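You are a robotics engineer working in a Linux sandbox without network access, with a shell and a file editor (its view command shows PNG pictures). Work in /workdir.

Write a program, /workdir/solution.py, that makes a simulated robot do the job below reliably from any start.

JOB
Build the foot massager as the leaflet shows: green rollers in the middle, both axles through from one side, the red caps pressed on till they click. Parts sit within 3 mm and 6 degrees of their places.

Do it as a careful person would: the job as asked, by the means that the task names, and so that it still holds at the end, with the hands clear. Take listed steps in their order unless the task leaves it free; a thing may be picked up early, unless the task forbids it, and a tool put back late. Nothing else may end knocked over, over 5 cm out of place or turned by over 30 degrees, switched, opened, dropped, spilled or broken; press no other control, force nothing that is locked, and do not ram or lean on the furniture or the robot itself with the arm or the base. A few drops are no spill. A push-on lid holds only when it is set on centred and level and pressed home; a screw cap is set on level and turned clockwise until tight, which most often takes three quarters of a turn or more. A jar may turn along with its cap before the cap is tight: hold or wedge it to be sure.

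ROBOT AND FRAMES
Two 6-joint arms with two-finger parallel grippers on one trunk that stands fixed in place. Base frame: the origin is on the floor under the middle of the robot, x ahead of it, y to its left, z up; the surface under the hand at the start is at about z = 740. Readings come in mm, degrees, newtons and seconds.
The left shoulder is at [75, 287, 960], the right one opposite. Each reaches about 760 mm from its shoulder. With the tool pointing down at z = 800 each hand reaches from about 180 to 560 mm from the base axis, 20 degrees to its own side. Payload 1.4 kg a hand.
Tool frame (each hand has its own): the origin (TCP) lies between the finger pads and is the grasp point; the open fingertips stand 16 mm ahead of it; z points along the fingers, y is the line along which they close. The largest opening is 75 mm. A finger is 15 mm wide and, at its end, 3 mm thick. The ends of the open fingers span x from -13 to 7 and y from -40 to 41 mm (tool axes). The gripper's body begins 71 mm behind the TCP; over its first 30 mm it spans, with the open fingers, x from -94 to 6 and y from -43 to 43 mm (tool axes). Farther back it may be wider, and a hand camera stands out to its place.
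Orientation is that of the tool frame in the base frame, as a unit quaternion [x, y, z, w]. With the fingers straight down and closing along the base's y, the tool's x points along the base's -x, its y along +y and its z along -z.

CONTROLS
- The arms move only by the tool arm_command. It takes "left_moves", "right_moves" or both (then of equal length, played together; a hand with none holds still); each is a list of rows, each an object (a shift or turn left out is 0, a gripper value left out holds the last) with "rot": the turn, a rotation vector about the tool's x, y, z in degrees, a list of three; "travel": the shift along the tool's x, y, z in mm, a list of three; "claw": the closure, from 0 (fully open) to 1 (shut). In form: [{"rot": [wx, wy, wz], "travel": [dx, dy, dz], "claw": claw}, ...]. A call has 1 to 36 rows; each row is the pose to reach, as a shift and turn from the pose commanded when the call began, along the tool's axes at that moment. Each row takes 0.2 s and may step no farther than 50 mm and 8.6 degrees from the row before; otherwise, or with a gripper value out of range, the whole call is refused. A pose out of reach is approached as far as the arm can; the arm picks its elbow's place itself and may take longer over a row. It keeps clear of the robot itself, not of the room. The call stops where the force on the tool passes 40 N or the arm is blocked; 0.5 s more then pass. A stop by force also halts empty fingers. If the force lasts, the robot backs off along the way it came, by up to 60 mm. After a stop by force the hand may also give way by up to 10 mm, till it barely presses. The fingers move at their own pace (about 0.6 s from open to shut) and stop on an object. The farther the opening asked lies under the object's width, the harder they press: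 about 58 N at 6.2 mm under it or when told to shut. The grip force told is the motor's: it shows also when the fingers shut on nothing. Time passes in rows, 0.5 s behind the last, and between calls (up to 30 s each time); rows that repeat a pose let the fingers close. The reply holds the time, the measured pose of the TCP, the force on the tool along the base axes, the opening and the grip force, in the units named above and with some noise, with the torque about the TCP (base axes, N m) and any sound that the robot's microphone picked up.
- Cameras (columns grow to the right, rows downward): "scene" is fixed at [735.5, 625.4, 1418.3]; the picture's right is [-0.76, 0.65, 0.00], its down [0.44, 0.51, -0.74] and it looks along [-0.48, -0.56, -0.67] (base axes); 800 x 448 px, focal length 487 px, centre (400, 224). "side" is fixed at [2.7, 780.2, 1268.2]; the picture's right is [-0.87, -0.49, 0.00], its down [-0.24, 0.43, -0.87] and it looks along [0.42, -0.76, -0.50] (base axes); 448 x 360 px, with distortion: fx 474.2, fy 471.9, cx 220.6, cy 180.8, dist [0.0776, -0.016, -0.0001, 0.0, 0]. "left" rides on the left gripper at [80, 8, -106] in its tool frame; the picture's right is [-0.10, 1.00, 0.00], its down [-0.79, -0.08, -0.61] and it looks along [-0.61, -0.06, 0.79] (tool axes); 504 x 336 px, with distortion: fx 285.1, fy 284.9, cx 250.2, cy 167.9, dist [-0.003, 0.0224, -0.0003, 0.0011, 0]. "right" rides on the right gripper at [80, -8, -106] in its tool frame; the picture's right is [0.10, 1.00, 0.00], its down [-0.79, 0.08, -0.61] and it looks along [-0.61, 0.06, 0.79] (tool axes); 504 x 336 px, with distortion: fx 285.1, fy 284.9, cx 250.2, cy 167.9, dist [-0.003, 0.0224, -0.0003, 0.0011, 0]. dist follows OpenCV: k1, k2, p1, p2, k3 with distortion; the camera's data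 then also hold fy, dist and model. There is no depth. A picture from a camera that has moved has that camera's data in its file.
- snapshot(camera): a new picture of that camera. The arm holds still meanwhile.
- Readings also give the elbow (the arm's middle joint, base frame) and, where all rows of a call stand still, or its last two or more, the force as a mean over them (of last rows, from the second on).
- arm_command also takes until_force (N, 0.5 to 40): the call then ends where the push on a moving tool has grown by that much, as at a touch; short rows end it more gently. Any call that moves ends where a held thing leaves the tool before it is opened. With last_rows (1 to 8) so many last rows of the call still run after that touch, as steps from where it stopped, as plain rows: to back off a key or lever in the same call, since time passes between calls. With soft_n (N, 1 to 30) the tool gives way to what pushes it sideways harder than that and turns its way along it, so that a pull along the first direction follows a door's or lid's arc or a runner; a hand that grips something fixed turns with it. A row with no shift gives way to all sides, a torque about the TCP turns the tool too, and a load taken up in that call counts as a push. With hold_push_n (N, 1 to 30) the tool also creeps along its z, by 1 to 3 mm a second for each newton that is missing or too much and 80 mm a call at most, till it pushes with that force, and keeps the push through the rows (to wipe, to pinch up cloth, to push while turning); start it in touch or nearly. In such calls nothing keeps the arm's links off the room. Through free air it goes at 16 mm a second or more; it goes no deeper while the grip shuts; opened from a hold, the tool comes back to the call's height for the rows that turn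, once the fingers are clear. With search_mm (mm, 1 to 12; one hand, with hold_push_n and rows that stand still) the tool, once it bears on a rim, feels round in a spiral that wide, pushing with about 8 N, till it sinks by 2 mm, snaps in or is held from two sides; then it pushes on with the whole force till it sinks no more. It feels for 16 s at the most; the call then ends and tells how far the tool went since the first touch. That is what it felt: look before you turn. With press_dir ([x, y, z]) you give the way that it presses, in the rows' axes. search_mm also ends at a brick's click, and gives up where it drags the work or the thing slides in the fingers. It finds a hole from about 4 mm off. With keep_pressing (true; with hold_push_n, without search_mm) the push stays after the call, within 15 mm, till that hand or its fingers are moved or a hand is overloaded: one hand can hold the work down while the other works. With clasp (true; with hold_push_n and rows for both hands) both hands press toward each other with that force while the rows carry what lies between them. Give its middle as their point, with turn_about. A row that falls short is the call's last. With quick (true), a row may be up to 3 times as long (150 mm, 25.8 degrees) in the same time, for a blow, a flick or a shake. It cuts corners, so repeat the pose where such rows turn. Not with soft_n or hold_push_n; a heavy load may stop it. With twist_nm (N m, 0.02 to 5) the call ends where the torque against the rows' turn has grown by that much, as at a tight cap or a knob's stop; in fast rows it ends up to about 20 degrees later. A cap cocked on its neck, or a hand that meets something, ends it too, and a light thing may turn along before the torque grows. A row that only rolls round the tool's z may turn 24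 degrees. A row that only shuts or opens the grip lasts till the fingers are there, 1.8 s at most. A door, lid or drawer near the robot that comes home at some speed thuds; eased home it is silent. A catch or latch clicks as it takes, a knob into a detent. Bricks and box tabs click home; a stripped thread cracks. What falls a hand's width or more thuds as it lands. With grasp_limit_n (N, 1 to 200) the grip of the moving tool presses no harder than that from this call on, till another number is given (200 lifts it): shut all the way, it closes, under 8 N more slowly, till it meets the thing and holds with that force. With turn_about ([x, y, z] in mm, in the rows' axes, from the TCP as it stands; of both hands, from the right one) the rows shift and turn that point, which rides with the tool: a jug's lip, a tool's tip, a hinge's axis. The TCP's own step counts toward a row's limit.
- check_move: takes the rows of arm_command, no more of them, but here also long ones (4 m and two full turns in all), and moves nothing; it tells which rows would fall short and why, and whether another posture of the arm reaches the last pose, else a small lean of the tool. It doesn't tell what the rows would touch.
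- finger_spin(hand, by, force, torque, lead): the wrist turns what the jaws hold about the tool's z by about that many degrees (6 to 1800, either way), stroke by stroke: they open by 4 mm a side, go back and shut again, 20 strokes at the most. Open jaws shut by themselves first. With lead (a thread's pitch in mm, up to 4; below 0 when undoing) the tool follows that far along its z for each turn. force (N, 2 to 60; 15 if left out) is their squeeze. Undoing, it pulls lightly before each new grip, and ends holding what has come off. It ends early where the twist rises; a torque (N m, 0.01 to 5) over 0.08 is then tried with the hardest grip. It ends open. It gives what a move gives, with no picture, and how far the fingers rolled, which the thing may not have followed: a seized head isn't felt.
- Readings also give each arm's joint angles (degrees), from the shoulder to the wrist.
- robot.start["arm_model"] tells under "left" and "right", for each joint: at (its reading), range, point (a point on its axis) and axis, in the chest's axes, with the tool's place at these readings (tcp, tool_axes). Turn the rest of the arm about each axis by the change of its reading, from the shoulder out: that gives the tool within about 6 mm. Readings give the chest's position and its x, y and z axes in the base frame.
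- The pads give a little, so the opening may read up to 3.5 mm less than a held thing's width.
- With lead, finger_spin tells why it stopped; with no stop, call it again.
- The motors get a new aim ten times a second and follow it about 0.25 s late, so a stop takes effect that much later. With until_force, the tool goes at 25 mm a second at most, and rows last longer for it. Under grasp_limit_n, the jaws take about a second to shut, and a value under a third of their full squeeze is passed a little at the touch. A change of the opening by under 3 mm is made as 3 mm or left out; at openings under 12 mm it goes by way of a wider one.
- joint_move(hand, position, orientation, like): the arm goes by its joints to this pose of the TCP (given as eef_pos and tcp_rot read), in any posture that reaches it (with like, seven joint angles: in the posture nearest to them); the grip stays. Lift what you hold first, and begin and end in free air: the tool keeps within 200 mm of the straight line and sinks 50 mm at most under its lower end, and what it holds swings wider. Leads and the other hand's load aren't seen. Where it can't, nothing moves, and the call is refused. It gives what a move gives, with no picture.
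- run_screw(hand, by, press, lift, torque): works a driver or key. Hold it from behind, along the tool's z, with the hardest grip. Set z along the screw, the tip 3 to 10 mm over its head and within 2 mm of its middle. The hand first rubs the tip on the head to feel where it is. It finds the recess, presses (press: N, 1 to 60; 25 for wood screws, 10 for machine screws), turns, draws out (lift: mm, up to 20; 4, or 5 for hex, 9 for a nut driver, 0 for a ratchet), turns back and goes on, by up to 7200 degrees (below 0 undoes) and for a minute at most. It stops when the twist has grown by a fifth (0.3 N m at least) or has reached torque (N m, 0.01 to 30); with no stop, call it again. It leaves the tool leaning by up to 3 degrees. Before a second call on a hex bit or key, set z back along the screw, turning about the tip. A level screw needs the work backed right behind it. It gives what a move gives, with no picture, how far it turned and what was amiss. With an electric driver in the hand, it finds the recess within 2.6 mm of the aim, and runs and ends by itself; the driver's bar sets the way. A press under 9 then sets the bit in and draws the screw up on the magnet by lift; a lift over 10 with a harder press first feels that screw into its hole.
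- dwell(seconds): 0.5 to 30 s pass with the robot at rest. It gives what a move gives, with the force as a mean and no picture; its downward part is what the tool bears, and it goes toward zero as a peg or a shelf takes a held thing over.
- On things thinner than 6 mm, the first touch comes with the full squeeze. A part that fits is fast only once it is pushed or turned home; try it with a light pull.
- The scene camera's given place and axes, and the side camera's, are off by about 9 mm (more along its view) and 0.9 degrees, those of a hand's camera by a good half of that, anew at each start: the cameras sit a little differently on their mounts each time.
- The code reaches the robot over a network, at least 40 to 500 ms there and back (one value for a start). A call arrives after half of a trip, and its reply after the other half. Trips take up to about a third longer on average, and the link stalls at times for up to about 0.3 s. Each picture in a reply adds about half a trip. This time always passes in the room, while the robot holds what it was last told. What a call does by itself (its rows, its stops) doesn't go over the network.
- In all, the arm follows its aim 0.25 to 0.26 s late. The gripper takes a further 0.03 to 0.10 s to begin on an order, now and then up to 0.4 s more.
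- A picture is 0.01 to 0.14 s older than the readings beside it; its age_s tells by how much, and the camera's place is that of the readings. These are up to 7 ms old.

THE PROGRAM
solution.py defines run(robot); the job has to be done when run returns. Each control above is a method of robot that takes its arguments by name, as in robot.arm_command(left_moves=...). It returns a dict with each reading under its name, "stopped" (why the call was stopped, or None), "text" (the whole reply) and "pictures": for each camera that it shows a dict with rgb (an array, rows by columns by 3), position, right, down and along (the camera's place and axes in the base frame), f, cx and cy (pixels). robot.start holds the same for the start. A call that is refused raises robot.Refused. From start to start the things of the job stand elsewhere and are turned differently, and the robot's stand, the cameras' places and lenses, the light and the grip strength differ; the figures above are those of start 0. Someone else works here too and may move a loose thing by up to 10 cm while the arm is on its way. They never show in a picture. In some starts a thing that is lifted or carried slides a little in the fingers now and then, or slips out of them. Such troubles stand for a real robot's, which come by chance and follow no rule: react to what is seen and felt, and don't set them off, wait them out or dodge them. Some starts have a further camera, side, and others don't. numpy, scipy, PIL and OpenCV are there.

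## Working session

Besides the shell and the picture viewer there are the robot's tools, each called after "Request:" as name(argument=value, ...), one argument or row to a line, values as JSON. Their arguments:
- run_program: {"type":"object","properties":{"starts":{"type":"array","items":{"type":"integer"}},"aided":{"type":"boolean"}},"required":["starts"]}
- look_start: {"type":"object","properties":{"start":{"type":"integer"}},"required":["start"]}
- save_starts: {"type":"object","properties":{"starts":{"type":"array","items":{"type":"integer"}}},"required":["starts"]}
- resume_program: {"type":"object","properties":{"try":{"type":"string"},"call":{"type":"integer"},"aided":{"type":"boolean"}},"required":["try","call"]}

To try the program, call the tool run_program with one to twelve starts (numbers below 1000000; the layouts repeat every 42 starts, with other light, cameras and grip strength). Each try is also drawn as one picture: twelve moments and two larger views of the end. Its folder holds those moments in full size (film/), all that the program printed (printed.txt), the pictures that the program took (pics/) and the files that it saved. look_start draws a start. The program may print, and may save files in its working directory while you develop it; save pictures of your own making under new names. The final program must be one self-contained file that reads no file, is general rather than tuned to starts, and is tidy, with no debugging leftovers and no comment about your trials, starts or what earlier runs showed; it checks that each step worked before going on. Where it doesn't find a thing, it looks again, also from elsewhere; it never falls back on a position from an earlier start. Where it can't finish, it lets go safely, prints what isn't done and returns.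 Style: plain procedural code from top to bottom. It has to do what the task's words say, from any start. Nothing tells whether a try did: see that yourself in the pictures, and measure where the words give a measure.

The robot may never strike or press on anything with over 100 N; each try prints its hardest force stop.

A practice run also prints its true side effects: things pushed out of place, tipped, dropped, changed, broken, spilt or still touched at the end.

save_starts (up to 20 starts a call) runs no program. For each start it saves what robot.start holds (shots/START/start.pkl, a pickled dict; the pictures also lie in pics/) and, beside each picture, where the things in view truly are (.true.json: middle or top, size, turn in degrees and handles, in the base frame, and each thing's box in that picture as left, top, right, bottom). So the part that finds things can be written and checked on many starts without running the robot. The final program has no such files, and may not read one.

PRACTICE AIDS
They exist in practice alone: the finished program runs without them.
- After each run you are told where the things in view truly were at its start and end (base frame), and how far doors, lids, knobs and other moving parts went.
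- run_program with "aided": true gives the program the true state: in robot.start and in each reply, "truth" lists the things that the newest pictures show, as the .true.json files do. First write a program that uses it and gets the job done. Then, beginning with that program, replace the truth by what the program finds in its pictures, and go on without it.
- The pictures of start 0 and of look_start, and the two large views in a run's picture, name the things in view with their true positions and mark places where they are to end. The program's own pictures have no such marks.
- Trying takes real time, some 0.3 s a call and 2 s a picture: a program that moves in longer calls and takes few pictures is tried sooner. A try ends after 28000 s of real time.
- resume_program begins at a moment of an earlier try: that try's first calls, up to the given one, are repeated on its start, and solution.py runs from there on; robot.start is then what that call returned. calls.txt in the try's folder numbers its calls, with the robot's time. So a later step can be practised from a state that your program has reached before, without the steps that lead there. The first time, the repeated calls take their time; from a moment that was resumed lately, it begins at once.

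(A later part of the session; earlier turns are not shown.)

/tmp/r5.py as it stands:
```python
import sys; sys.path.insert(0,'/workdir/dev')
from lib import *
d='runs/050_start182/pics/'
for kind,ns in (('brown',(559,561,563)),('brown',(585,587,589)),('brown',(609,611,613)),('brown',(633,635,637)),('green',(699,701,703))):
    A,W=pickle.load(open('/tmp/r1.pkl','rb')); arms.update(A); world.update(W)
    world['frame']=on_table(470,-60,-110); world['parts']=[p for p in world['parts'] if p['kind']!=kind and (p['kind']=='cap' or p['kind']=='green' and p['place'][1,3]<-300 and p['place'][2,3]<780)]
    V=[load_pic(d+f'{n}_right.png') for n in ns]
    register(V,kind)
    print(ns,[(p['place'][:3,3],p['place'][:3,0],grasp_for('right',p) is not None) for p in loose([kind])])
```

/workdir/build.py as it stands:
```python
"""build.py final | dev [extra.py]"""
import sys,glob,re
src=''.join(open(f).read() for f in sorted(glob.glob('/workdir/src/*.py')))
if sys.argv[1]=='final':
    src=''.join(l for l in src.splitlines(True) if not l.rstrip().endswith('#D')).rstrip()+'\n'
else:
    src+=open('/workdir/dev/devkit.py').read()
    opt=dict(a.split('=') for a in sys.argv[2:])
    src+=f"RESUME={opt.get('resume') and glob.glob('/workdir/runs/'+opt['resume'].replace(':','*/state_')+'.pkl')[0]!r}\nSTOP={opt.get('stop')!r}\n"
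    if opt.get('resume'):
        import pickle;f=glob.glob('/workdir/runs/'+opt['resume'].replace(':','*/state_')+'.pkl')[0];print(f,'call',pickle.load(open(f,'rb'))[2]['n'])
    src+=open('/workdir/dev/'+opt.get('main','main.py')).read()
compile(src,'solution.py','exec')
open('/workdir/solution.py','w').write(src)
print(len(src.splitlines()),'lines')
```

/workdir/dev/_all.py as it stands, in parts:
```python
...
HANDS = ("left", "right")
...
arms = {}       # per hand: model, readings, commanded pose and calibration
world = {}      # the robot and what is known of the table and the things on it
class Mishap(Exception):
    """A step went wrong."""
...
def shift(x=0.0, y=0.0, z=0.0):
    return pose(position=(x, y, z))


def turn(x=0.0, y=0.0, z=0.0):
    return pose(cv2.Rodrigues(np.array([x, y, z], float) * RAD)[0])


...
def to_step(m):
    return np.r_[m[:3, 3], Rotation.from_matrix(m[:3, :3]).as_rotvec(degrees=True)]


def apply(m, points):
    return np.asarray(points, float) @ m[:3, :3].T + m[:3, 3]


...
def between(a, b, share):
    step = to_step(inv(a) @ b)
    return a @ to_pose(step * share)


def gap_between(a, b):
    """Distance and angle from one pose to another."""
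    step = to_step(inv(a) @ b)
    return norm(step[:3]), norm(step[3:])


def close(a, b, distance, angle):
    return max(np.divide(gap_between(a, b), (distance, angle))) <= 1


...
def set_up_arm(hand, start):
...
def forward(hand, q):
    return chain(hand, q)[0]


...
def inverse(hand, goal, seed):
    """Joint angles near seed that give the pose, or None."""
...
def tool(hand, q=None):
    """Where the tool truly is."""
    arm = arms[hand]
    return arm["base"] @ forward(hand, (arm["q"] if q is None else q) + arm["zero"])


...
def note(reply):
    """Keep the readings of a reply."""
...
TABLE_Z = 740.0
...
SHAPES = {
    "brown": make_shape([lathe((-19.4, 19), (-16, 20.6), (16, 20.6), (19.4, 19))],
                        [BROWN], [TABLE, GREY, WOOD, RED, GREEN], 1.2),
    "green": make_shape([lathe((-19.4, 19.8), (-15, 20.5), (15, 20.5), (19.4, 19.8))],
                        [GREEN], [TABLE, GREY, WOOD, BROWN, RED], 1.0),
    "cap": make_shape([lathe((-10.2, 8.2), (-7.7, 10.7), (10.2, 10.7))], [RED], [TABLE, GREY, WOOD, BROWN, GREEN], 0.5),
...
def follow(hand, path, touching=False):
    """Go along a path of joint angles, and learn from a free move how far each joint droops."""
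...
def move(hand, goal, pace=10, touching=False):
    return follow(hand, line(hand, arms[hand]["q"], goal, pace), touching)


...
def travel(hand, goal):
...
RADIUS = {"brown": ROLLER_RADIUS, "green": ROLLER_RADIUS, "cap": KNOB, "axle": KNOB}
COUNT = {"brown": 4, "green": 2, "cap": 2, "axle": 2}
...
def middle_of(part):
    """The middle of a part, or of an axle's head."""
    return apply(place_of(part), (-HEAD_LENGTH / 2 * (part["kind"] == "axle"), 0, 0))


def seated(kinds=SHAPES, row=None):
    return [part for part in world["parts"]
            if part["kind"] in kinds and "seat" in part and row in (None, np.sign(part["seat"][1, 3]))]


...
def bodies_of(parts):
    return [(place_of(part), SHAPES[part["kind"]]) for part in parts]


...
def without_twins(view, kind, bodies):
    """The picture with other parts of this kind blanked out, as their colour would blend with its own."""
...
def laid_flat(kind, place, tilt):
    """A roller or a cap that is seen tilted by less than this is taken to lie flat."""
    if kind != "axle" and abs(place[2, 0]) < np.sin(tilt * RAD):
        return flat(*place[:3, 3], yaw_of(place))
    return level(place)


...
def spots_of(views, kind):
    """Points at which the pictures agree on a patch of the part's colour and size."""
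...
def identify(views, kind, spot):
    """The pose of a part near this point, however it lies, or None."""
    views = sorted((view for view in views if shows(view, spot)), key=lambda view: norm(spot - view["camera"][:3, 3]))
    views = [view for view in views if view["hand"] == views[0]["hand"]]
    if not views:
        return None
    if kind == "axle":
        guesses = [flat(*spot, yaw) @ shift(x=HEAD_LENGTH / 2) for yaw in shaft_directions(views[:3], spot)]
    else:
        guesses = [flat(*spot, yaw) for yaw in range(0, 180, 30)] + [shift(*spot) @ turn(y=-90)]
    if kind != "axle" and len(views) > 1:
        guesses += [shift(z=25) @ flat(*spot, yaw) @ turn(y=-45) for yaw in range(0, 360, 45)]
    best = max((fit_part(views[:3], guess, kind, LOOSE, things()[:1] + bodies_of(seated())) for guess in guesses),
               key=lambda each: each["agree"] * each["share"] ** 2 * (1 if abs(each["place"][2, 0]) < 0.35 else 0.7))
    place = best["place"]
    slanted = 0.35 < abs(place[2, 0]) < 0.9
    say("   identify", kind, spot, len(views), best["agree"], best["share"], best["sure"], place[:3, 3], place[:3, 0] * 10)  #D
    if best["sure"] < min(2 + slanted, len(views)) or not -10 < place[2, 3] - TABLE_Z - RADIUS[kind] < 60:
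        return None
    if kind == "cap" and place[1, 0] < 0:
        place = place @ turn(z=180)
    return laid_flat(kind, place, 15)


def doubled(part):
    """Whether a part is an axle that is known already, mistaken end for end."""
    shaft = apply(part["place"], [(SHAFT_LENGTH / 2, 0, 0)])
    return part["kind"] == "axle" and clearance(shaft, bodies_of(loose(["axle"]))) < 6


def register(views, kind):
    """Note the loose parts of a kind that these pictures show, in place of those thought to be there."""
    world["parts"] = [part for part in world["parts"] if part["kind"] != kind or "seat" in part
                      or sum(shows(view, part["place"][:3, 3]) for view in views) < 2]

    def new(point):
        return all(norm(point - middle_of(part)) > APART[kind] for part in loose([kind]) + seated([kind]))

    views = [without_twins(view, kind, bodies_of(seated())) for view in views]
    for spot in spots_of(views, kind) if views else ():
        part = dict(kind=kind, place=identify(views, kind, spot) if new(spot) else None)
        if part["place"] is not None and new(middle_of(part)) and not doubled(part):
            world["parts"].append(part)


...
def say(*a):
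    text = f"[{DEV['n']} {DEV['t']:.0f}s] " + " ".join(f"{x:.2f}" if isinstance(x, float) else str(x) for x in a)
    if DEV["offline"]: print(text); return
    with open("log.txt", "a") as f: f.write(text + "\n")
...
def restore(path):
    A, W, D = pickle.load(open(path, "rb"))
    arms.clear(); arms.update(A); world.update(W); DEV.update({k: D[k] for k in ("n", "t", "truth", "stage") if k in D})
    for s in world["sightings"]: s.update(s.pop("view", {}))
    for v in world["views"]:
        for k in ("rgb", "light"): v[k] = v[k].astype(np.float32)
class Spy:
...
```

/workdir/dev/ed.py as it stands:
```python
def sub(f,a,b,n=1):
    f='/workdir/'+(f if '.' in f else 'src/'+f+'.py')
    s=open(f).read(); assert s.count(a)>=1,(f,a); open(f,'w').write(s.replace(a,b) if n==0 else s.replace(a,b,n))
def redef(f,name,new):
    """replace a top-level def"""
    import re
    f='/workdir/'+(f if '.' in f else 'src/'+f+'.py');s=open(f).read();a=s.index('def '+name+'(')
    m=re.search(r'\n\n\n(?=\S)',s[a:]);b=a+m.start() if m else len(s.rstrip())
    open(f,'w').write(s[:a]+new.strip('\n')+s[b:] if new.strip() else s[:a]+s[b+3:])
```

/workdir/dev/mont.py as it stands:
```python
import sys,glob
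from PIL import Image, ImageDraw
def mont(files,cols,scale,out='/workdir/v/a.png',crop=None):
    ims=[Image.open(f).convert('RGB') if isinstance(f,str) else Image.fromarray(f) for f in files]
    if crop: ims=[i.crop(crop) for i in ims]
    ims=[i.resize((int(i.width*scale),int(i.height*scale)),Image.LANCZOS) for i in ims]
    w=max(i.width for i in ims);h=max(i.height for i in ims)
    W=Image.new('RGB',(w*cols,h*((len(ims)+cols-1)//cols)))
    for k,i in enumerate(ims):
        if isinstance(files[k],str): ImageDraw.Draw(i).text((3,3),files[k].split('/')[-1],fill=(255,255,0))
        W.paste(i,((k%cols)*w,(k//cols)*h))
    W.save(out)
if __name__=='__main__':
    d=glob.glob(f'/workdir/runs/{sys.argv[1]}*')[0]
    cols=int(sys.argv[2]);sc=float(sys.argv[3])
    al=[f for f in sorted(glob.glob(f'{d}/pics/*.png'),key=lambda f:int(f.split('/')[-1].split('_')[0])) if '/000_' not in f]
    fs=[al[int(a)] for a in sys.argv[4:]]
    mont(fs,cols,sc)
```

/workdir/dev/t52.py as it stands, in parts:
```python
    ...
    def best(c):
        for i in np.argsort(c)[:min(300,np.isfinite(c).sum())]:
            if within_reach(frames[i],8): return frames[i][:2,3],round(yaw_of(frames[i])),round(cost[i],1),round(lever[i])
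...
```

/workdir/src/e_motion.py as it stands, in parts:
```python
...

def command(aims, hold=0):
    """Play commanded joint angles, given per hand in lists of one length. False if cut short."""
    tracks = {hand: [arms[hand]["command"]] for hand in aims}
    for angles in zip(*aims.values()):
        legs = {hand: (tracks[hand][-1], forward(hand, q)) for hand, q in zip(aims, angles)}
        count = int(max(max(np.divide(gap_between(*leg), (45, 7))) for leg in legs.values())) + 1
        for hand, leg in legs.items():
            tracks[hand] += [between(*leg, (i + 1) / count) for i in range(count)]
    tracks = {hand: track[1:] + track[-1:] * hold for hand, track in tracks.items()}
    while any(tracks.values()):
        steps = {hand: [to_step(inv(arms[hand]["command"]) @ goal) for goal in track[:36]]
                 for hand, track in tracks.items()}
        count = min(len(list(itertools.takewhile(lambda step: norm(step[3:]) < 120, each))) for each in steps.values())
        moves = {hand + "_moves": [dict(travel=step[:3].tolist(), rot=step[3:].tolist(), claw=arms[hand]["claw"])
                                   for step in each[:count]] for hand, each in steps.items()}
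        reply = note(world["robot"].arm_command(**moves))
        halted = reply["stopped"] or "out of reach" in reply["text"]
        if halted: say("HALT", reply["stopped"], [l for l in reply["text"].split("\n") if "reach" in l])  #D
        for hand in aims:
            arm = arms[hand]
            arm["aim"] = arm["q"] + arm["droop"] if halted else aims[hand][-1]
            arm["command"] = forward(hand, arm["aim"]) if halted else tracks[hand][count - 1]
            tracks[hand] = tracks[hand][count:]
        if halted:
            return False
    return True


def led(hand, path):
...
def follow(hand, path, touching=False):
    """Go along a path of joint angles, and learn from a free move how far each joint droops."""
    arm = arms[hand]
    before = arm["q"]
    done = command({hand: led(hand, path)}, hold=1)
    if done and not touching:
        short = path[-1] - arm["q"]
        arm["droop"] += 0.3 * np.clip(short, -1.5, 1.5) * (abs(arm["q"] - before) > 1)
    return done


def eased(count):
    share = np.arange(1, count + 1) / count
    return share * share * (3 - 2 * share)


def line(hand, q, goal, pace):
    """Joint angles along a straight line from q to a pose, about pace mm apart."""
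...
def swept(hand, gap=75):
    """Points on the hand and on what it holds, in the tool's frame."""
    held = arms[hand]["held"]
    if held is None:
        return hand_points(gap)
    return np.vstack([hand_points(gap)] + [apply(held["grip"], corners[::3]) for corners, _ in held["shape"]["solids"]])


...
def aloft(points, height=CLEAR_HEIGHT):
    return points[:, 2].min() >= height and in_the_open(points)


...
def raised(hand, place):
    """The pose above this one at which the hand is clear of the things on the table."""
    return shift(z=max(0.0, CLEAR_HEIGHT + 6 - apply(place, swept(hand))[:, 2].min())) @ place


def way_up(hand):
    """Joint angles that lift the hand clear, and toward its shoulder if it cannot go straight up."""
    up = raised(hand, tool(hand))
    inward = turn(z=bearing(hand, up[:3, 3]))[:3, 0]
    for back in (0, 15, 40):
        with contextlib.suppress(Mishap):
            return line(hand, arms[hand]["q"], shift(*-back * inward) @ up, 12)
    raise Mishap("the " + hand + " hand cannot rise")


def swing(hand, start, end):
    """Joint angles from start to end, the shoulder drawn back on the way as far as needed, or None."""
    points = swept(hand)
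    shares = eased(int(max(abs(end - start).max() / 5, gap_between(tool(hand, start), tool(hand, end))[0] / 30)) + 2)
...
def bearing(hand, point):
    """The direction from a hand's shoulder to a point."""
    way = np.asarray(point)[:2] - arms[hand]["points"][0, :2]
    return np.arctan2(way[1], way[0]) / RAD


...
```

```bash
cd /workdir && cat runs/055_start0/printed.txt | cut -c1-330; cat runs/055_start0/solution.py; sed -n 590,625p runs/050_start191/calls.txt | cut -c1-200
```

```text
right 2 t 1.0 [300.4, -144.7, 969.7] [28.4, 10.9, 0.0, 94.9, 73.8, 89.6, 28.3] None []
right 12 t 2.3 [302.3, -42.0, 973.5] [41.8, 24.6, 0.0, 76.0, 78.6, 89.4, 41.5] None ['right hand out of reach, approached as far as the arm can: row 3 (row 3: the arm would meet the other arm; short by 30.0 mm and 0.0 degrees)']
right 2 t 3.3 [302.3, -41.7, 973.5] [41.8, 24.6, 0.0, 76.0, 78.5, 89.4, 41.5] None []
right 3 t 4.6 [301.4, -171.8, 969.0] [24.0, 9.0, 0.0, 97.4, 73.7, 89.6, 24.0] None []
right 2 t 5.6 [301.3, -172.8, 968.8] [23.8, 9.0, 0.0, 97.4, 73.8, 89.6, 24.0] None []

right 2 t 6.7 [301.3, -172.8, 968.8] [23.8, 9.0, 0.0, 97.5, 73.8, 89.6, 24.0] None []
right 36 t 10.1 [300.5, -44.6, 972.8] [41.7, 23.8, 0.0, 77.2, 78.0, 89.4, 41.6] None ['right hand out of reach, approached as far as the arm can: row 14 (row 14: the arm would meet the other arm; short by 8.0 mm and 0.0 degrees)']
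right 2 t 11.1 [300.6, -44.5, 972.8] [41.7, 23.8, 0.0, 77.2, 78.0, 89.4, 41.6] None []
right 14 t 14.6 [301.1, -180.1, 967.3] [22.6, 8.4, 0.0, 98.5, 73.4, 89.7, 22.6] None []
right 2 t 15.6 [301.1, -180.2, 967.3] [22.6, 8.4, 0.0, 98.5, 73.4, 89.7, 22.6] None []

right 2 t 16.7 [301.0, -180.2, 967.3] [22.6, 8.4, 0.0, 98.5, 73.4, 89.7, 22.6] None []
right 12 t 18.1 [447.2, -180.1, 970.0] [15.5, 41.6, 0.0, 49.8, 87.2, 89.8, 15.4] None ['right hand out of reach, approached as far as the arm can: row 4 (row 4: joint 4 at its end (1 is at the shoulder); short by 32.0 mm and 0.0 degrees)']
right 2 t 19.2 [447.1, -180.1, 970.1] [15.5, 41.6, 0.0, 49.8, 87.2, 89.8, 15.4] None []
right 4 t 20.6 [268.6, -183.0, 968.7] [24.7, 1.3, 0.0, 105.9, 72.7, 89.7, 24.6] None []
right 2 t 21.7 [267.1, -183.0, 967.9] [24.8, 1.2, 0.0, 106.2, 72.7, 89.6, 24.6] None []

right 2 t 22.7 [267.1, -183.0, 967.9] [24.8, 1.2, 0.0, 106.2, 72.7, 89.6, 24.6] None []
right 36 t 26.5 [449.1, -179.2, 967.6] [15.5, 42.7, 0.0, 48.7, 87.6, 89.8, 15.5] None ['right hand out of reach, approached as far as the arm can: row 16 (row 16: joint 4 at its end (1 is at the shoulder); short by 11.0 mm and 0.0 degrees)']
right 2 t 27.6 [449.2, -179.2, 967.6] [15.5, 42.7, 0.0, 48.6, 87.6, 89.8, 15.5] None []
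right 16 t 31.4 [259.5, -180.8, 964.2] [25.9, -0.3, 0.0, 108.4, 71.6, 89.6, 25.8] None []
right 2 t 32.5 [259.4, -180.8, 964.1] [25.9, -0.3, 0.0, 108.5, 71.6, 89.6, 25.8] None []

right 22 t 35.8 [261.0, -181.0, 965.1] [20.7, -14.7, 0.0, 120.9, 72.6, 89.6, 117.1] None ['right hand out of reach, approached as far as the arm can: row 13 (row 13: joint 6 at its end (1 is at the shoulder); short by 0.0 mm and 7.0 degrees)']
right 13 t 39.0 [256.1, -183.4, 964.6] [26.6, -1.1, 0.0, 109.2, 71.3, 89.5, 19.9] None []
import re
import numpy as np
def run(robot):
    def go(hand, rows):
        r = robot.arm_command(**{hand + "_moves": rows})
        print(hand, len(rows), "t", r["t"], r[hand + "_eef_pos"], r[hand + "_joint angles"], r["stopped"], [l for l in r["text"].split("\n") if "reach" in l or "stop" in l])
        return r
    for way, step in (((0, 1, 0), 45), ((0, 1, 0), 10), ((-1, 0, 0), 45), ((-1, 0, 0), 12)):
        go("right", [{}] * 2)
        n = 36 if step < 20 else 12
        r = go("right", [dict(travel=(np.array(way) * step * (i + 1.0)).tolist()) for i in range(n)])
        m = re.search(r"can: rows? (\d+)", r["text"])
        k = int(m[1]) if m else n
        go("right", [{}] * 2)
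        go("right", [dict(travel=(-np.array(way) * step * (i + 1.0)).tolist()) for i in range(k)])
        go("right", [{}] * 2)
        print()
    r = go("right", [dict(rot=[0, 0, 8.0 * (i + 1)]) for i in range(22)])
    m = re.search(r"can: rows? (\d+)", r["text"])
    k = int(m[1]) if m else 22
    go("right", [dict(rot=[0, 0, -8.0 * (i + 1)]) for i in range(k)])
590 856.3 s arm_command
591 857.3 s arm_command
592 858.3 s arm_command
593 859.2 s arm_command
594 860.2 s arm_command
595 861.2 s arm_command
596 862.2 s arm_command
597 863.2 s arm_command
598 864.2 s arm_command
599 865.1 s arm_command
600 866.1 s arm_command
601 867.1 s arm_command
602 868.1 s arm_command
603 869.1 s arm_command
604 870.1 s arm_command
605 871.0 s arm_command
606 872.0 s arm_command
607 873.0 s arm_command
608 874.0 s arm_command
609 875.0 s arm_command
610 875.8 s arm_command
611 879.0 s arm_command
612 879.9 s arm_command
613 880.9 s arm_command
614 883.3 s arm_command
615 884.1 s arm_command
616 886.5 s arm_command
617 892.3 s arm_command
618 893.2 s arm_command
619 900.1 s arm_command
620 900.2 s snapshot
621 907.3 s arm_command
622 907.4 s snapshot
623 909.0 s arm_command
```

```bash
cd /workdir && grep -l "out of reach" runs/0[34]*/texts.txt | wc -l; ls runs/0[34]*/texts.txt | wc -l; grep -H "out of reach" runs/0[34]*/texts.txt | cut -c1-260 | sed 's/hand out of reach, approached as far as the arm can//' | head -50
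```

```text
4
76
runs/036_start37/texts.txt:left : row 1 (row 1: the arm would meet the other arm; short by 4.0 mm and 1.0 degrees)
runs/039_start10/texts.txt:right : row 1 (row 1: the arm would meet the other arm; short by 7.0 mm and 2.0 degrees)
runs/039_start10/texts.txt:left : row 1 (row 1: the arm would meet the other arm; short by 7.0 mm and 1.0 degrees)
runs/039_start10/texts.txt:right : row 1 (row 1: the arm would meet the other arm; short by 9.0 mm and 2.0 degrees)
runs/041_start26/texts.txt:right : row 1 (row 1: the arm can't take that pose from this posture; short by 0.0 mm and 4.0 degrees)
runs/041_start34/texts.txt:left : row 11 (row 11: the arm would meet the other arm; short by 5.0 mm and 2.0 degrees)
runs/041_start34/texts.txt:right : row 1 (row 1: the arm would meet the other arm; short by 16.0 mm and 2.0 degrees)
runs/041_start34/texts.txt:left : row 6 (row 6: the arm would meet the robot's body; short by 6.0 mm and 1.0 degrees)
runs/041_start34/texts.txt:left : row 3 (row 3: the arm would meet the robot's body; short by 1.0 mm and 3.0 degrees)
```

```bash
cd /workdir && rm -rf /tmp/src_bak8 && cp -r src /tmp/src_bak8 && cat dev/ed.py && python3 - <<'EOF'
import sys; sys.path.insert(0,'dev')
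from ed import *
sub('e_motion', '''        halted = reply["stopped"] or "out of reach" in reply["text"]
        if halted: say("HALT", reply["stopped"], [l for l in reply["text"].split("\\n") if "reach" in l])  #D
        for hand in aims:
            arm = arms[hand]
            arm["aim"] = arm["q"] + arm["droop"] if halted else aims[hand][-1]
            arm["command"] = forward(hand, arm["aim"]) if halted else tracks[hand][count - 1]
            tracks[hand] = tracks[hand][count:]
        if halted:
            return False
    return True
''', '''        if reply["stopped"] or "out of reach" in reply["text"]:
            say("HALT", reply["stopped"], [l for l in reply["text"].split("\\n") if "reach" in l])  #D
            for hand in aims:
                cut_short(hand, tracks[hand], reply)
            return False
        for hand in aims:
            arms[hand].update(aim=aims[hand][-1], command=tracks[hand][count - 1])
            tracks[hand] = tracks[hand][count:]
    return True
''')
sub('e_motion', '''def command(aims, hold=0):''', '''def take_as_resting(hand):
    """Reckon the command from the readings, for an arm that presses on nothing."""
    arm = arms[hand]
    arm["aim"] = arm["q"] + arm["droop"]
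    arm["command"] = forward(hand, arm["aim"])


def cut_short(hand, track, reply):
    """Work out where the command stands. A stop lets the arm rest, but a row that falls short leaves it pressing."""
    arm = arms[hand]
    short = re.findall(r"(\\w+) hand out of reach.*?row (\\d+).*?short by ([\\d.]+) mm and ([\\d.]+)", reply["text"])
    leg = ([arm["command"]] + track)[min((int(row) for _, row, *_ in short), default=1) - 1:]
    take_as_resting(hand)
    if short and not reply["stopped"]:
        step = np.array(gap_between(*leg[:2]))
        lack = sum(step @ np.array(sizes, float) for name, _, *sizes in short if name == hand) / (step @ step + 1e-6)
        arm["command"] = between(*leg[:2], 1 - min(lack, 1))
        angles = inverse(hand, arm["command"], arm["q"])
        arm["aim"] = arm["aim"] if angles is None else angles


def command(aims, hold=0):''')
sub('e_motion', '''    if done and not touching:
        short = path[-1] - arm["q"]
''', '''    if done and aloft(apply(tool(hand), swept(hand))) and not close(tool(hand), tool(hand, path[-1]), 35, 10):
        say("ASTRAY", hand, gap_between(tool(hand), tool(hand, path[-1])))  #D
        take_as_resting(hand)
        return False
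    if done and not touching:
        short = path[-1] - arm["q"]
''')
redef('e_motion','way_up','''def way_up(hand):
    """Joint angles that lift the hand clear: straight up, toward its shoulder, or else by that joint alone."""
    q, up = arms[hand]["q"], raised(hand, tool(hand))
    inward = turn(z=bearing(hand, up[:3, 3]))[:3, 0]
    for back in (0, 15, 40):
        with contextlib.suppress(Mishap):
            return line(hand, q, shift(*-back * inward) @ up, 12)
    for back in range(0, 31, 3):
        end = np.clip(q - np.eye(6)[1] * back, *(arms[hand]["limits"] + (2, -2)).T)
        if aloft(apply(tool(hand, end), swept(hand))):
            return [q + (end - q) * share for share in eased(back + 3)]
    raise Mishap("the " + hand + " hand cannot rise")
''')
EOF
diff /tmp/src_bak8/e_motion.py src/e_motion.py; grep -h "out of reach" runs/0[34]*/texts.txt | head -3
```

```text
def sub(f,a,b,n=1):
    f='/workdir/'+(f if '.' in f else 'src/'+f+'.py')
    s=open(f).read(); assert s.count(a)>=1,(f,a); open(f,'w').write(s.replace(a,b) if n==0 else s.replace(a,b,n))
def redef(f,name,new):
    """replace a top-level def"""
    import re
    f='/workdir/'+(f if '.' in f else 'src/'+f+'.py');s=open(f).read();a=s.index('def '+name+'(')
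    m=re.search(r'\n\n\n(?=\S)',s[a:]);b=a+m.start() if m else len(s.rstrip())
    open(f,'w').write(s[:a]+new.strip('\n')+s[b:] if new.strip() else s[:a]+s[b+3:])
9a10,30
> def take_as_resting(hand):
>     """Reckon the command from the readings, for an arm that presses on nothing."""
>     arm = arms[hand]
>     arm["aim"] = arm["q"] + arm["droop"]
>     arm["command"] = forward(hand, arm["aim"])
> 
> 
> def cut_short(hand, track, reply):
>     """Work out where the command stands. A stop lets the arm rest, but a row that falls short leaves it pressing."""
>     arm = arms[hand]
>     short = re.findall(r"(\w+) hand out of reach.*?row (\d+).*?short by ([\d.]+) mm and ([\d.]+)", reply["text"])
>     leg = ([arm["command"]] + track)[min((int(row) for _, row, *_ in short), default=1) - 1:]
>     take_as_resting(hand)
>     if short and not reply["stopped"]:
>         step = np.array(gap_between(*leg[:2]))
>         lack = sum(step @ np.array(sizes, float) for name, _, *sizes in short if name == hand) / (step @ step + 1e-6)
>         arm["command"] = between(*leg[:2], 1 - min(lack, 1))
>         angles = inverse(hand, arm["command"], arm["q"])
>         arm["aim"] = arm["aim"] if angles is None else angles
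> 
> 
26,27c47,51
<         halted = reply["stopped"] or "out of reach" in reply["text"]
<         if halted: say("HALT", reply["stopped"], [l for l in reply["text"].split("\n") if "reach" in l])  #D
---
>         if reply["stopped"] or "out of reach" in reply["text"]:
>             say("HALT", reply["stopped"], [l for l in reply["text"].split("\n") if "reach" in l])  #D
>             for hand in aims:
>                 cut_short(hand, tracks[hand], reply)
>             return False
29,31c53
<             arm = arms[hand]
<             arm["aim"] = arm["q"] + arm["droop"] if halted else aims[hand][-1]
<             arm["command"] = forward(hand, arm["aim"]) if halted else tracks[hand][count - 1]
---
>             arms[hand].update(aim=aims[hand][-1], command=tracks[hand][count - 1])
33,34d54
<         if halted:
<             return False
54a75,78
>     if done and aloft(apply(tool(hand), swept(hand))) and not close(tool(hand), tool(hand, path[-1]), 35, 10):
>         say("ASTRAY", hand, gap_between(tool(hand), tool(hand, path[-1])))  #D
>         take_as_resting(hand)
>         return False
182,183c206,207
<     """Joint angles that lift the hand clear, and toward its shoulder if it cannot go straight up."""
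<     up = raised(hand, tool(hand))
---
>     """Joint angles that lift the hand clear: straight up, toward its shoulder, or else by that joint alone."""
>     q, up = arms[hand]["q"], raised(hand, tool(hand))
187c211,215
<             return line(hand, arms[hand]["q"], shift(*-back * inward) @ up, 12)
---
>             return line(hand, q, shift(*-back * inward) @ up, 12)
>     for back in range(0, 31, 3):
>         end = np.clip(q - np.eye(6)[1] * back, *(arms[hand]["limits"] + (2, -2)).T)
>         if aloft(apply(tool(hand, end), swept(hand))):
>             return [q + (end - q) * share for share in eased(back + 3)]
left hand out of reach, approached as far as the arm can: row 1 (row 1: the arm would meet the other arm; short by 4.0 mm and 1.0 degrees)
right hand out of reach, approached as far as the arm can: row 1 (row 1: the arm would meet the other arm; short by 7.0 mm and 2.0 degrees)
left hand out of reach, approached as far as the arm can: row 1 (row 1: the arm would meet the other arm; short by 7.0 mm and 1.0 degrees)
```

```bash
cd /workdir && time python3 /tmp/r5.py 2>&1 | cut -c1-260; cat runs/050_start182/printed.txt
```

```text
[0 0s]    identify brown [ 508. -364.  769.] 3 135 0.99 3 [ 505.56 -365.02  769.97] [ 0.13 10.    0.08]
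[0 0s]    identify brown [ 464. -104.  769.] 1 12 1.00 1 [ 457.67 -107.1   766.7 ] [-7.86  6.18  0.24]
(559, 561, 563) [(array([ 505.56, -365.02,  769.97]), array([0.01, 1.  , 0.  ]), True), (array([ 457.67, -107.1 ,  766.7 ]), array([-0.79,  0.62,  0.  ]), False)]
[0 0s]    identify brown [ 508. -364.  769.] 3 133 0.99 3 [ 505.81 -365.18  769.64] [-0.8   9.94  0.68]
[0 0s]    identify brown [ 464. -104.  769.] 2 16 1.00 1 [ 456.77 -112.17  764.37] [4.81 8.76 0.  ]
(585, 587, 589) [(array([ 505.81, -365.18,  769.64]), array([-0.08,  1.  ,  0.  ]), True)]
[0 0s]    identify brown [ 508. -368.  769.] 3 132 0.99 3 [ 506.23 -367.36  769.22] [ 0.91  9.95 -0.44]
[0 0s]    identify brown [ 468. -112.  769.] 1 0 0.00 0 [ 468. -112.  769.] [10.  0.  0.]
(609, 611, 613) [(array([ 506.23, -367.36,  769.22]), array([0.09, 1.  , 0.  ]), True)]
[0 0s]    identify brown [ 508. -368.  769.] 3 132 0.99 3 [ 506.25 -368.04  769.18] [-0.12  9.98  0.58]
[0 0s]    identify brown [ 460. -100.  769.] 1 12 1.00 1 [ 453.03 -106.52  764.67] [ 9.04  4.27 -0.22]
(633, 635, 637) [(array([ 506.25, -368.04,  769.18]), array([-0.01,  1.  ,  0.  ]), True), (array([ 453.03, -106.52,  764.67]), array([0.9 , 0.43, 0.  ]), False)]
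[0 0s]    identify green [ 584. -384.  769.] 3 132 1.00 3 [ 581.22 -384.62  768.98] [ 0.1  10.   -0.02]
(699, 701, 703) [(array([ 581.22, -384.62,  768.98]), array([0.01, 1.  , 0.  ]), True)]
Mishap: the frame doesn't come to the place of work
Mishap: the brown part had to be laid afresh
Mishap: the brown part had to be laid afresh
Mishap: the brown part had to be laid afresh
Mishap: the brown part had to be laid afresh
Mishap: the green part had to be laid afresh
The massager is built.
real	0m4.030s
user	0m3.784s
sys	0m0.214s
```

```bash
cd /workdir && python3 - <<'EOF'
import sys; sys.path.insert(0,'dev')
from ed import *
sub('g_parts','''    """The pose of a part near this point, however it lies, or None."""''','''    """The part near this point, however it lies, or None."""''')
sub('g_parts','''    if best["sure"] < min(2 + slanted, len(views)) or not -10 < place[2, 3] - TABLE_Z - RADIUS[kind] < 60:
        return None
''','''    plain = best["sure"] >= min(2 + slanted, len(views)) and best["agree"] > 1.2 * RADIUS[kind]
    if not plain or not -10 < place[2, 3] - TABLE_Z - RADIUS[kind] < 60:
        return None
''')
sub('g_parts','''    return laid_flat(kind, place, 15)
''','''    return dict(kind=kind, place=laid_flat(kind, place, 15), evidence=best["agree"] * best["share"] ** 2)
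''')
sub('g_parts','''    views = [without_twins(view, kind, bodies_of(seated())) for view in views]
    for spot in spots_of(views, kind) if views else ():
        part = dict(kind=kind, place=identify(views, kind, spot) if new(spot) else None)
        if part["place"] is not None and new(middle_of(part)) and not doubled(part):
            world["parts"].append(part)
''','''    views, known = [without_twins(view, kind, bodies_of(seated())) for view in views], len(world["parts"])
    for spot in spots_of(views, kind) if views else ():
        part = identify(views, kind, spot) if new(spot) else None
        if part and new(middle_of(part)) and not doubled(part):
            world["parts"].append(part)
    found = sorted(world["parts"][known:], key=lambda part: -part["evidence"])
    world["parts"][known:] = found[:COUNT[kind] - len(seated([kind]))]
''')
EOF
python3 /tmp/r5.py 2>&1 | grep -v identify | cut -c1-260
cat > /tmp/t8b.py <<'EOF'
import sys; sys.path.insert(0,'/workdir/dev')
from lib import *
import lib
lib.say=lambda *a:None
seen=set()
for f in sorted(glob.glob('/workdir/runs/0[345][0-9]*/state_studied.pkl'))[::-1]:
    s=f.split('/')[-2].split('start')[1]
    if s in seen: continue
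    seen.add(s)
    world.clear(); restore(f); world['failures']=0
    old=world['parts']; world['parts']=[]; t=time.time()
    try:
        for k in SHAPES: register(world['views'],k)
    except KeyError as e: print(s,'old',e); continue
    new=world['parts']
    diff=[]
    for p in new:
        o=min((q for q in old if q['kind']==p['kind']),key=lambda q:norm(middle_of(q)-middle_of(p)),default=p)
        d=norm(middle_of(o)-middle_of(p))
        if d>1.5 or abs(p['place'][:3,0]@o['place'][:3,0])<0.99: diff.append((p['kind'],round(d,1),p['place'][:3,0],o['place'][:3,0]))
    print(s,len(old),len(new),round(time.time()-t,1),[int(p['evidence']) for p in new],diff,flush=True)
EOF
time python3 /tmp/t8b.py | cut -c1-220
```

```text
(559, 561, 563) [(array([ 505.56, -365.02,  769.97]), array([0.01, 1.  , 0.  ]), True)]
(585, 587, 589) [(array([ 505.81, -365.18,  769.64]), array([-0.08,  1.  ,  0.  ]), True)]
(609, 611, 613) [(array([ 506.23, -367.36,  769.22]), array([0.09, 1.  , 0.  ]), True)]
(633, 635, 637) [(array([ 506.25, -368.04,  769.18]), array([-0.01,  1.  ,  0.  ]), True)]
(699, 701, 703) [(array([ 581.22, -384.62,  768.98]), array([0.01, 1.  , 0.  ]), True)]
191 10 10 3.9 [138, 131, 122, 108, 118, 115, 76, 60, 283, 269] []
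182 10 10 4.2 [140, 123, 94, 89, 162, 70, 72, 41, 275, 220] []
9 10 10 4.0 [122, 113, 86, 75, 167, 155, 85, 85, 215, 106] []
8 10 10 3.3 [148, 124, 118, 55, 158, 65, 74, 42, 314, 288] []
34 10 10 3.7 [149, 114, 104, 53, 152, 79, 53, 24, 230, 177] []
32 10 10 3.6 [145, 129, 102, 55, 175, 143, 87, 84, 127, 108] []
22 10 10 3.8 [148, 101, 91, 85, 159, 120, 84, 67, 122, 104] []
13 10 10 3.9 [150, 134, 132, 106, 180, 146, 69, 51, 254, 247] []
11 10 10 3.8 [162, 132, 117, 75, 153, 52, 73, 44, 302, 269] []
10 10 10 3.8 [151, 114, 85, 80, 160, 51, 70, 40, 268, 231] [('brown', np.float64(3.3), array([-0.02,  1.  ,  0.  ]), array([-0.23,  0.97,  0.  ]))]
94 10 10 3.5 [147, 134, 106, 80, 147, 46, 66, 37, 268, 246] []
5 10 10 3.3 [137, 112, 108, 92, 157, 136, 70, 41, 158, 106] []
35 10 10 3.3 [136, 134, 125, 109, 183, 86, 70, 63, 285, 228] []
23 10 10 3.9 [140, 125, 123, 107, 138, 117, 74, 70, 324, 274] []
17 11 10 3.2 [103, 86, 64, 55, 172, 103, 78, 66, 299, 105] [('brown', np.float64(2.6), array([-0.2 ,  0.98,  0.  ]), array([0.02, 1.  , 0.  ]))]
92 10 10 3.0 [149, 134, 128, 46, 154, 65, 55, 43, 336, 299] []
90 10 10 3.4 [106, 95, 95, 69, 181, 140, 65, 56, 279, 200] [('green', np.float64(2.5), array([0.03, 1.  , 0.  ]), array([-0.04,  1.  ,  0.  ]))]
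136 10 10 3.1 [137, 124, 121, 87, 146, 63, 70, 37, 247, 193] []
60 10 10 3.6 [136, 131, 126, 124, 123, 114, 71, 67, 242, 197] []
56 10 10 3.8 [132, 105, 95, 83, 158, 72, 72, 45, 256, 212] []
49 10 10 3.7 [120, 108, 102, 100, 146, 138, 90, 69, 297, 156] []
45 10 10 4.0 [152, 144, 132, 79, 153, 143, 87, 73, 306, 150] []
44 10 10 3.5 [149, 141, 106, 85, 156, 89, 77, 54, 232, 192] []
43 10 10 3.0 [143, 118, 116, 55, 161, 76, 82, 41, 265, 100] []
42 11 10 2.9 [133, 127, 107, 84, 155, 113, 55, 49, 295, 135] []
41 10 10 3.1 [136, 125, 117, 71, 155, 98, 73, 70, 281, 230] [('brown', np.float64(1.6), array([-0.12,  0.99,  0.  ]), array([-0.02,  1.  ,  0.  ]))]
40 11 10 3.3 [116, 111, 74, 59, 158, 152, 88, 80, 291, 113] []
39 10 10 4.0 [127, 123, 116, 100, 154, 142, 86, 75, 280, 220] []
38 10 10 3.0 [133, 120, 99, 80, 161, 154, 63, 49, 218, 205] []
26 10 10 3.1 [133, 128, 68, 59, 160, 146, 50, 45, 121, 97] []
36 11 10 3.5 [120, 88, 78, 70, 118, 118, 59, 55, 294, 101] [('brown', np.float64(2.2), array([0.02, 1.  , 0.  ]), array([0.03, 1.  , 0.  ]))]
31 8 10 3.7 [149, 121, 105, 67, 167, 164, 88, 77, 128, 118] []
29 10 10 3.0 [129, 119, 82, 54, 168, 142, 75, 56, 131, 51] []
19 10 10 3.4 [157, 148, 129, 72, 84, 76, 69, 69, 328, 197] []
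16 10 10 4.5 [146, 126, 119, 99, 175, 87, 74, 65, 301, 228] []
37 10 10 3.7 [131, 128, 92, 66, 166, 156, 78, 77, 209, 109] []
24 10 10 3.8 [124, 112, 58, 51, 172, 147, 65, 52, 119, 98] []
12 10 10 4.2 [148, 136, 117, 90, 174, 141, 64, 47, 250, 238] []
6 10 10 4.2 [144, 139, 133, 119, 180, 142, 81, 67, 268, 200] []
4 10 10 3.5 [160, 124, 98, 74, 111, 60, 79, 70, 314, 147] []
15 10 10 3.8 [147, 141, 132, 125, 146, 145, 84, 79, 277, 96] [('brown', np.float64(2.5), array([-0.02,  1.  ,  0.  ]), array([-0.1,  1. ,  0. ]))]
28 10 10 3.9 [138, 137, 131, 123, 157, 118, 81, 65, 293, 203] [('brown', np.float64(3.2), array([-0.11,  0.99,  0.  ]), array([-0.,  1.,  0.]))]
21 10 10 4.0 [138, 137, 133, 97, 160, 124, 74, 72, 302, 217] []
real	2m38.058s
user	2m34.111s
sys	0m3.950s
```

```bash
cd /workdir && grep -E "frame at|work place|carry|carried|MISHAP|CHECKPOINT" runs/052_start182/log.txt | cut -c1-200 | head -50; ls runs | grep -E "start(14|56|98)$"; for d in runs/0[34]*_start14 runs/0[34]*_start56; do echo $d; grep -E "frame at|work place" $d/log.txt | cut -c1-200 | head -14; done
```

```text
[49 106s] CHECKPOINT studied
029_start14
037_start14
042_start56
runs/037_start14
[476 914s] work place [390. -60.] -90.00 2.66 2.66
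[476 914s] frame at [ 473.6  -63.9 -110.4] cost 104.28 2.66
[497 958s] frame at [413.5 -55.1 -91.8] cost 7.57 2.66
[511 986s] frame at [411.9 -55.  -92.2] cost 7.71 2.66
[525 1015s] frame at [411.1 -54.1 -91.7] cost 6.81 2.66
[541 1046s] frame at [410.1 -54.2 -91.7] cost 6.56 2.66
[556 1075s] frame at [409.5 -54.6 -91.8] cost 6.55 2.66
[576 1112s] work place [390. -60.] -90.00 2.66 2.66
[576 1112s] frame at [408.5 -54.5 -91.5] cost 5.98 2.66
[590 1140s] frame at [408.3 -54.7 -91.8] cost 6.27 2.66
[604 1168s] frame at [407.3 -54.4 -91.7] cost 5.94 2.66
[618 1196s] frame at [406.8 -54.5 -91.5] cost 5.57 2.66
[633 1227s] frame at [406.5 -54.8 -91.7] cost 5.72 2.66
[647 1255s] frame at [406.1 -54.8 -91.8] cost 5.76 2.66
runs/042_start56
[49 101s] work place [470. -60.] -110.00 11.80 4.01 8
[49 101s] frame at [ 492.3   -1.8 -108.1] cost 18.81 11.80
[65 142s] frame at [ 462.9  -63.4 -109.7] cost inf 11.80
[79 169s] frame at [ 465.9  -65.8 -110. ] cost 12.13 11.80
[515 825s] work place [390. -60.] -90.00 3.55 3.55 8
[515 825s] frame at [ 464.6  -66.8 -110.9] cost 99.30 3.55
[534 860s] frame at [393.7 -58.5 -90.2] cost 2.77 2.68
```

```bash
cd /workdir && cat > dev/main_short.py <<'EOF'

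def run(robot):
    robot = Spy(robot)
    world.update(robot=robot, frame=np.eye(4), sightings=[], stands=[], views=[], parts=[], sounds=[], failures=0)
    for hand in HANDS: set_up_arm(hand, robot.start)
    note(robot.start)
    h = "right"; home = tool(h)
    def back(name):
        ok = move(h, home); print(name, ok, to_step(inv(home) @ tool(h)), "droop", arms[h]["droop"])
    move(h, shift(-20, -30, -10) @ home); back("plain")
    move(h, shift(20, -30, 10) @ home); back("plain")
    print("into the other arm", move(h, shift(0, 200, 0) @ home, 45), tool(h)[:3, 3], arms[h]["command"][:3, 3]); back("after short")
    print("into the other arm", move(h, shift(0, 200, 0) @ home, 10), tool(h)[:3, 3], arms[h]["command"][:3, 3]); back("after short")
    lh = tool("left")
    print("both", command({h: line(h, arms[h]["q"], shift(0, 130, 0) @ home, 200), "left": line("left", arms["left"]["q"], shift(0, -130, 0) @ lh, 200)}))
    back("after both"); print("left", move("left", lh), to_step(inv(lh) @ tool("left")))
    arms[h]["command"] = shift(0, 60, -20) @ turn(z=3) @ arms[h]["command"]
    back("corrupted"); back("again"); back("again")
    q = arms[h]["q"].copy(); q[4] = arms[h]["limits"][4, 1] + 3
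    print("limits", arms[h]["limits"].tolist())
    print("to the stop", follow(h, list(np.linspace(arms[h]["q"], q, 20)[1:]), True), arms[h]["q"])
    global CLEAR_HEIGHT
    CLEAR_HEIGHT = apply(tool(h), swept(h))[:, 2].min() + 40
    print("up", follow(h, way_up(h), True), arms[h]["q"], apply(tool(h), swept(h))[:, 2].min() - CLEAR_HEIGHT)
    CLEAR_HEIGHT = TABLE_Z + 72
    travel(h, home); back("end")
EOF
python3 build.py dev main=main_short.py
```

```text
2437 lines
```

Request:
run_program(
  starts=[0],
)

```text
start 0: the program crashed; ended at 7 s after 4 calls; force stops 0; side effects: none; picture: runs/056_start0/film.png
truly, at the start (base frame, mm): massager frame middle [426.0, 309.0, 767.0], turned 79.0 degrees; ribbed roller middle [426.0, -170.0, 772.0], turned 65.0 degrees; studded roller middle [426.0, -310.0, 772.0], turned -96.0 degrees; ribbed roller middle [351.0, -240.0, 772.0], turned -145.0 degrees; ribbed roller middle [351.0, -310.0, 772.0], turned -158.0 degrees; studded roller middle [351.0, -170.0, 772.0], turned -12.0 degrees; ribbed roller middle [426.0, -240.0, 772.0], turned -96.0 degrees; steel axle middle [254.0, 271.0, 760.0], turned 0.0 degrees; steel axle middle [308.0, 271.0, 760.0], turned 0.0 degrees; axle cap middle [291.0, -211.0, 761.0], turned 90.0 degrees; axle cap middle [291.0, -271.0, 761.0], turned 90.0 degrees; leaflet middle [659.0, 95.0, 873.0], turned -93.0 degrees
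truly, at the end (base frame, mm): massager frame middle [426.0, 309.0, 767.0], turned 79.0 degrees; ribbed roller middle [426.0, -170.0, 772.0], turned 65.0 degrees; studded roller middle [426.0, -310.0, 772.0], turned -96.0 degrees; ribbed roller middle [351.0, -240.0, 772.0], turned -145.0 degrees; ribbed roller middle [351.0, -310.0, 772.0], turned -158.0 degrees; studded roller middle [351.0, -170.0, 772.0], turned -12.0 degrees; ribbed roller middle [426.0, -240.0, 772.0], turned -96.0 degrees; steel axle middle [254.0, 271.0, 760.0], turned 0.0 degrees; steel axle middle [308.0, 271.0, 760.0], turned 0.0 degrees; axle cap middle [291.0, -211.0, 761.0], turned 90.0 degrees; axle cap middle [291.0, -271.0, 761.0], turned 90.0 degrees; leaflet middle [659.0, 95.0, 873.0], turned -93.0 degrees
plain True [-0.3 -0.3  1.4  0.   0.1 -0. ] droop [ 0.  -0.   0.1 -0.1  0.   0. ]
plain True [ 1.3  1.3 -1.4 -0.2 -0.1  0.1] droop [ 0.  -0.   0.  -0.1  0.  -0. ]
Traceback (most recent call last):
  File "solution.py", line 2423, in run
    print("into the other arm", move(h, shift(0, 200, 0) @ home, 45), tool(h)[:3, 3], arms[h]["command"][:3, 3]); back("after short")
                                ~~~~^^^^^^^^^^^^^^^^^^^^^^^^^^^^^^^^
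  File "solution.py", line 721, in move
    return follow(hand, line(hand, arms[hand]["q"], goal, pace), touching)
                        ~~~~^^^^^^^^^^^^^^^^^^^^^^^^^^^^^^^^^^^
  File "solution.py", line 715, in line
    raise Mishap("a place is out of reach")
<run_path>.Mishap: a place is out of reach
```

```bash
cd /workdir && sed -i 's/shift(0, 200, 0)/shift(0, 150, 0)/g' dev/main_short.py && python3 build.py dev main=main_short.py
```

```text
2437 lines
```

Request:
run_program(
  starts=[0],
)

```text
start 0: the program crashed; ended at 18 s after 8 calls; force stops 0; side effects: none; picture: runs/057_start0/film.png
truly, at the start (base frame, mm): massager frame middle [426.0, 309.0, 767.0], turned 79.0 degrees; ribbed roller middle [426.0, -170.0, 772.0], turned 65.0 degrees; studded roller middle [426.0, -310.0, 772.0], turned -96.0 degrees; ribbed roller middle [351.0, -240.0, 772.0], turned -145.0 degrees; ribbed roller middle [351.0, -310.0, 772.0], turned -158.0 degrees; studded roller middle [351.0, -170.0, 772.0], turned -12.0 degrees; ribbed roller middle [426.0, -240.0, 772.0], turned -96.0 degrees; steel axle middle [254.0, 271.0, 760.0], turned 0.0 degrees; steel axle middle [308.0, 271.0, 760.0], turned 0.0 degrees; axle cap middle [291.0, -211.0, 761.0], turned 90.0 degrees; axle cap middle [291.0, -271.0, 761.0], turned 90.0 degrees; leaflet middle [659.0, 95.0, 873.0], turned -93.0 degrees
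truly, at the end (base frame, mm): massager frame middle [426.0, 309.0, 767.0], turned 79.0 degrees; ribbed roller middle [426.0, -170.0, 772.0], turned 65.0 degrees; studded roller middle [426.0, -310.0, 772.0], turned -96.0 degrees; ribbed roller middle [351.0, -240.0, 772.0], turned -145.0 degrees; ribbed roller middle [351.0, -310.0, 772.0], turned -158.0 degrees; studded roller middle [351.0, -170.0, 772.0], turned -12.0 degrees; ribbed roller middle [426.0, -240.0, 772.0], turned -96.0 degrees; steel axle middle [254.0, 271.0, 760.0], turned 0.0 degrees; steel axle middle [308.0, 271.0, 760.0], turned 0.0 degrees; axle cap middle [291.0, -211.0, 761.0], turned 90.0 degrees; axle cap middle [291.0, -271.0, 761.0], turned 90.0 degrees; leaflet middle [659.0, 95.0, 873.0], turned -93.0 degrees
plain True [-0.3 -0.3  1.4  0.   0.1 -0. ] droop [ 0.  -0.   0.1 -0.1  0.   0. ]
plain True [ 1.4  0.9 -1.8 -0.2 -0.2  0.1] droop [ 0.   0.   0.  -0.1  0.  -0. ]
into the other arm False [295.5 -49.7 967. ] [299.4 -45.3 967.8]
after short True [ 0.1 -2.2  2.3  0.2 -0.  -0.4] droop [ 0.1  0.1 -0.2  0.   0.   0.1]
into the other arm False [299.8 -47.4 968.2] [299.1 -43.  967.2]
after short True [ 1.5 -2.2  1.1  0.1 -0.2  0. ] droop [ 0.1  0.3 -0.5  0.1  0.   0.2]
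Traceback (most recent call last):
  File "solution.py", line 2426, in run
    print("both", command({h: line(h, arms[h]["q"], shift(0, 130, 0) @ home, 200), "left": line("left", arms["left"]["q"], shift(0, -130, 0) @ lh, 200)}))
                                                                                           ~~~~^^^^^^^^^^^^^^^^^^^^^^^^^^^^^^^^^^^^^^^^^^^^^^^^^^^^^^^^
  File "solution.py", line 715, in line
    raise Mishap("a place is out of reach")
<run_path>.Mishap: a place is out of reach
```

```bash
cd /workdir && python3 - <<'EOF'
f='dev/main_short.py'; s=open(f).read()
s=s.replace('''command({h: line(h, arms[h]["q"], shift(0, 130, 0) @ home, 200), "left": line("left", arms["left"]["q"], shift(0, -130, 0) @ lh, 200)})''','''command({h: line(h, arms[h]["q"], shift(0, 130, 0) @ home, 200)[-1:], "left": line("left", arms["left"]["q"], shift(60, -40, -20) @ lh, 200)[-1:]})''')
open(f,'w').write(s)
EOF
python3 build.py dev main=main_short.py
```

```text
2437 lines
```

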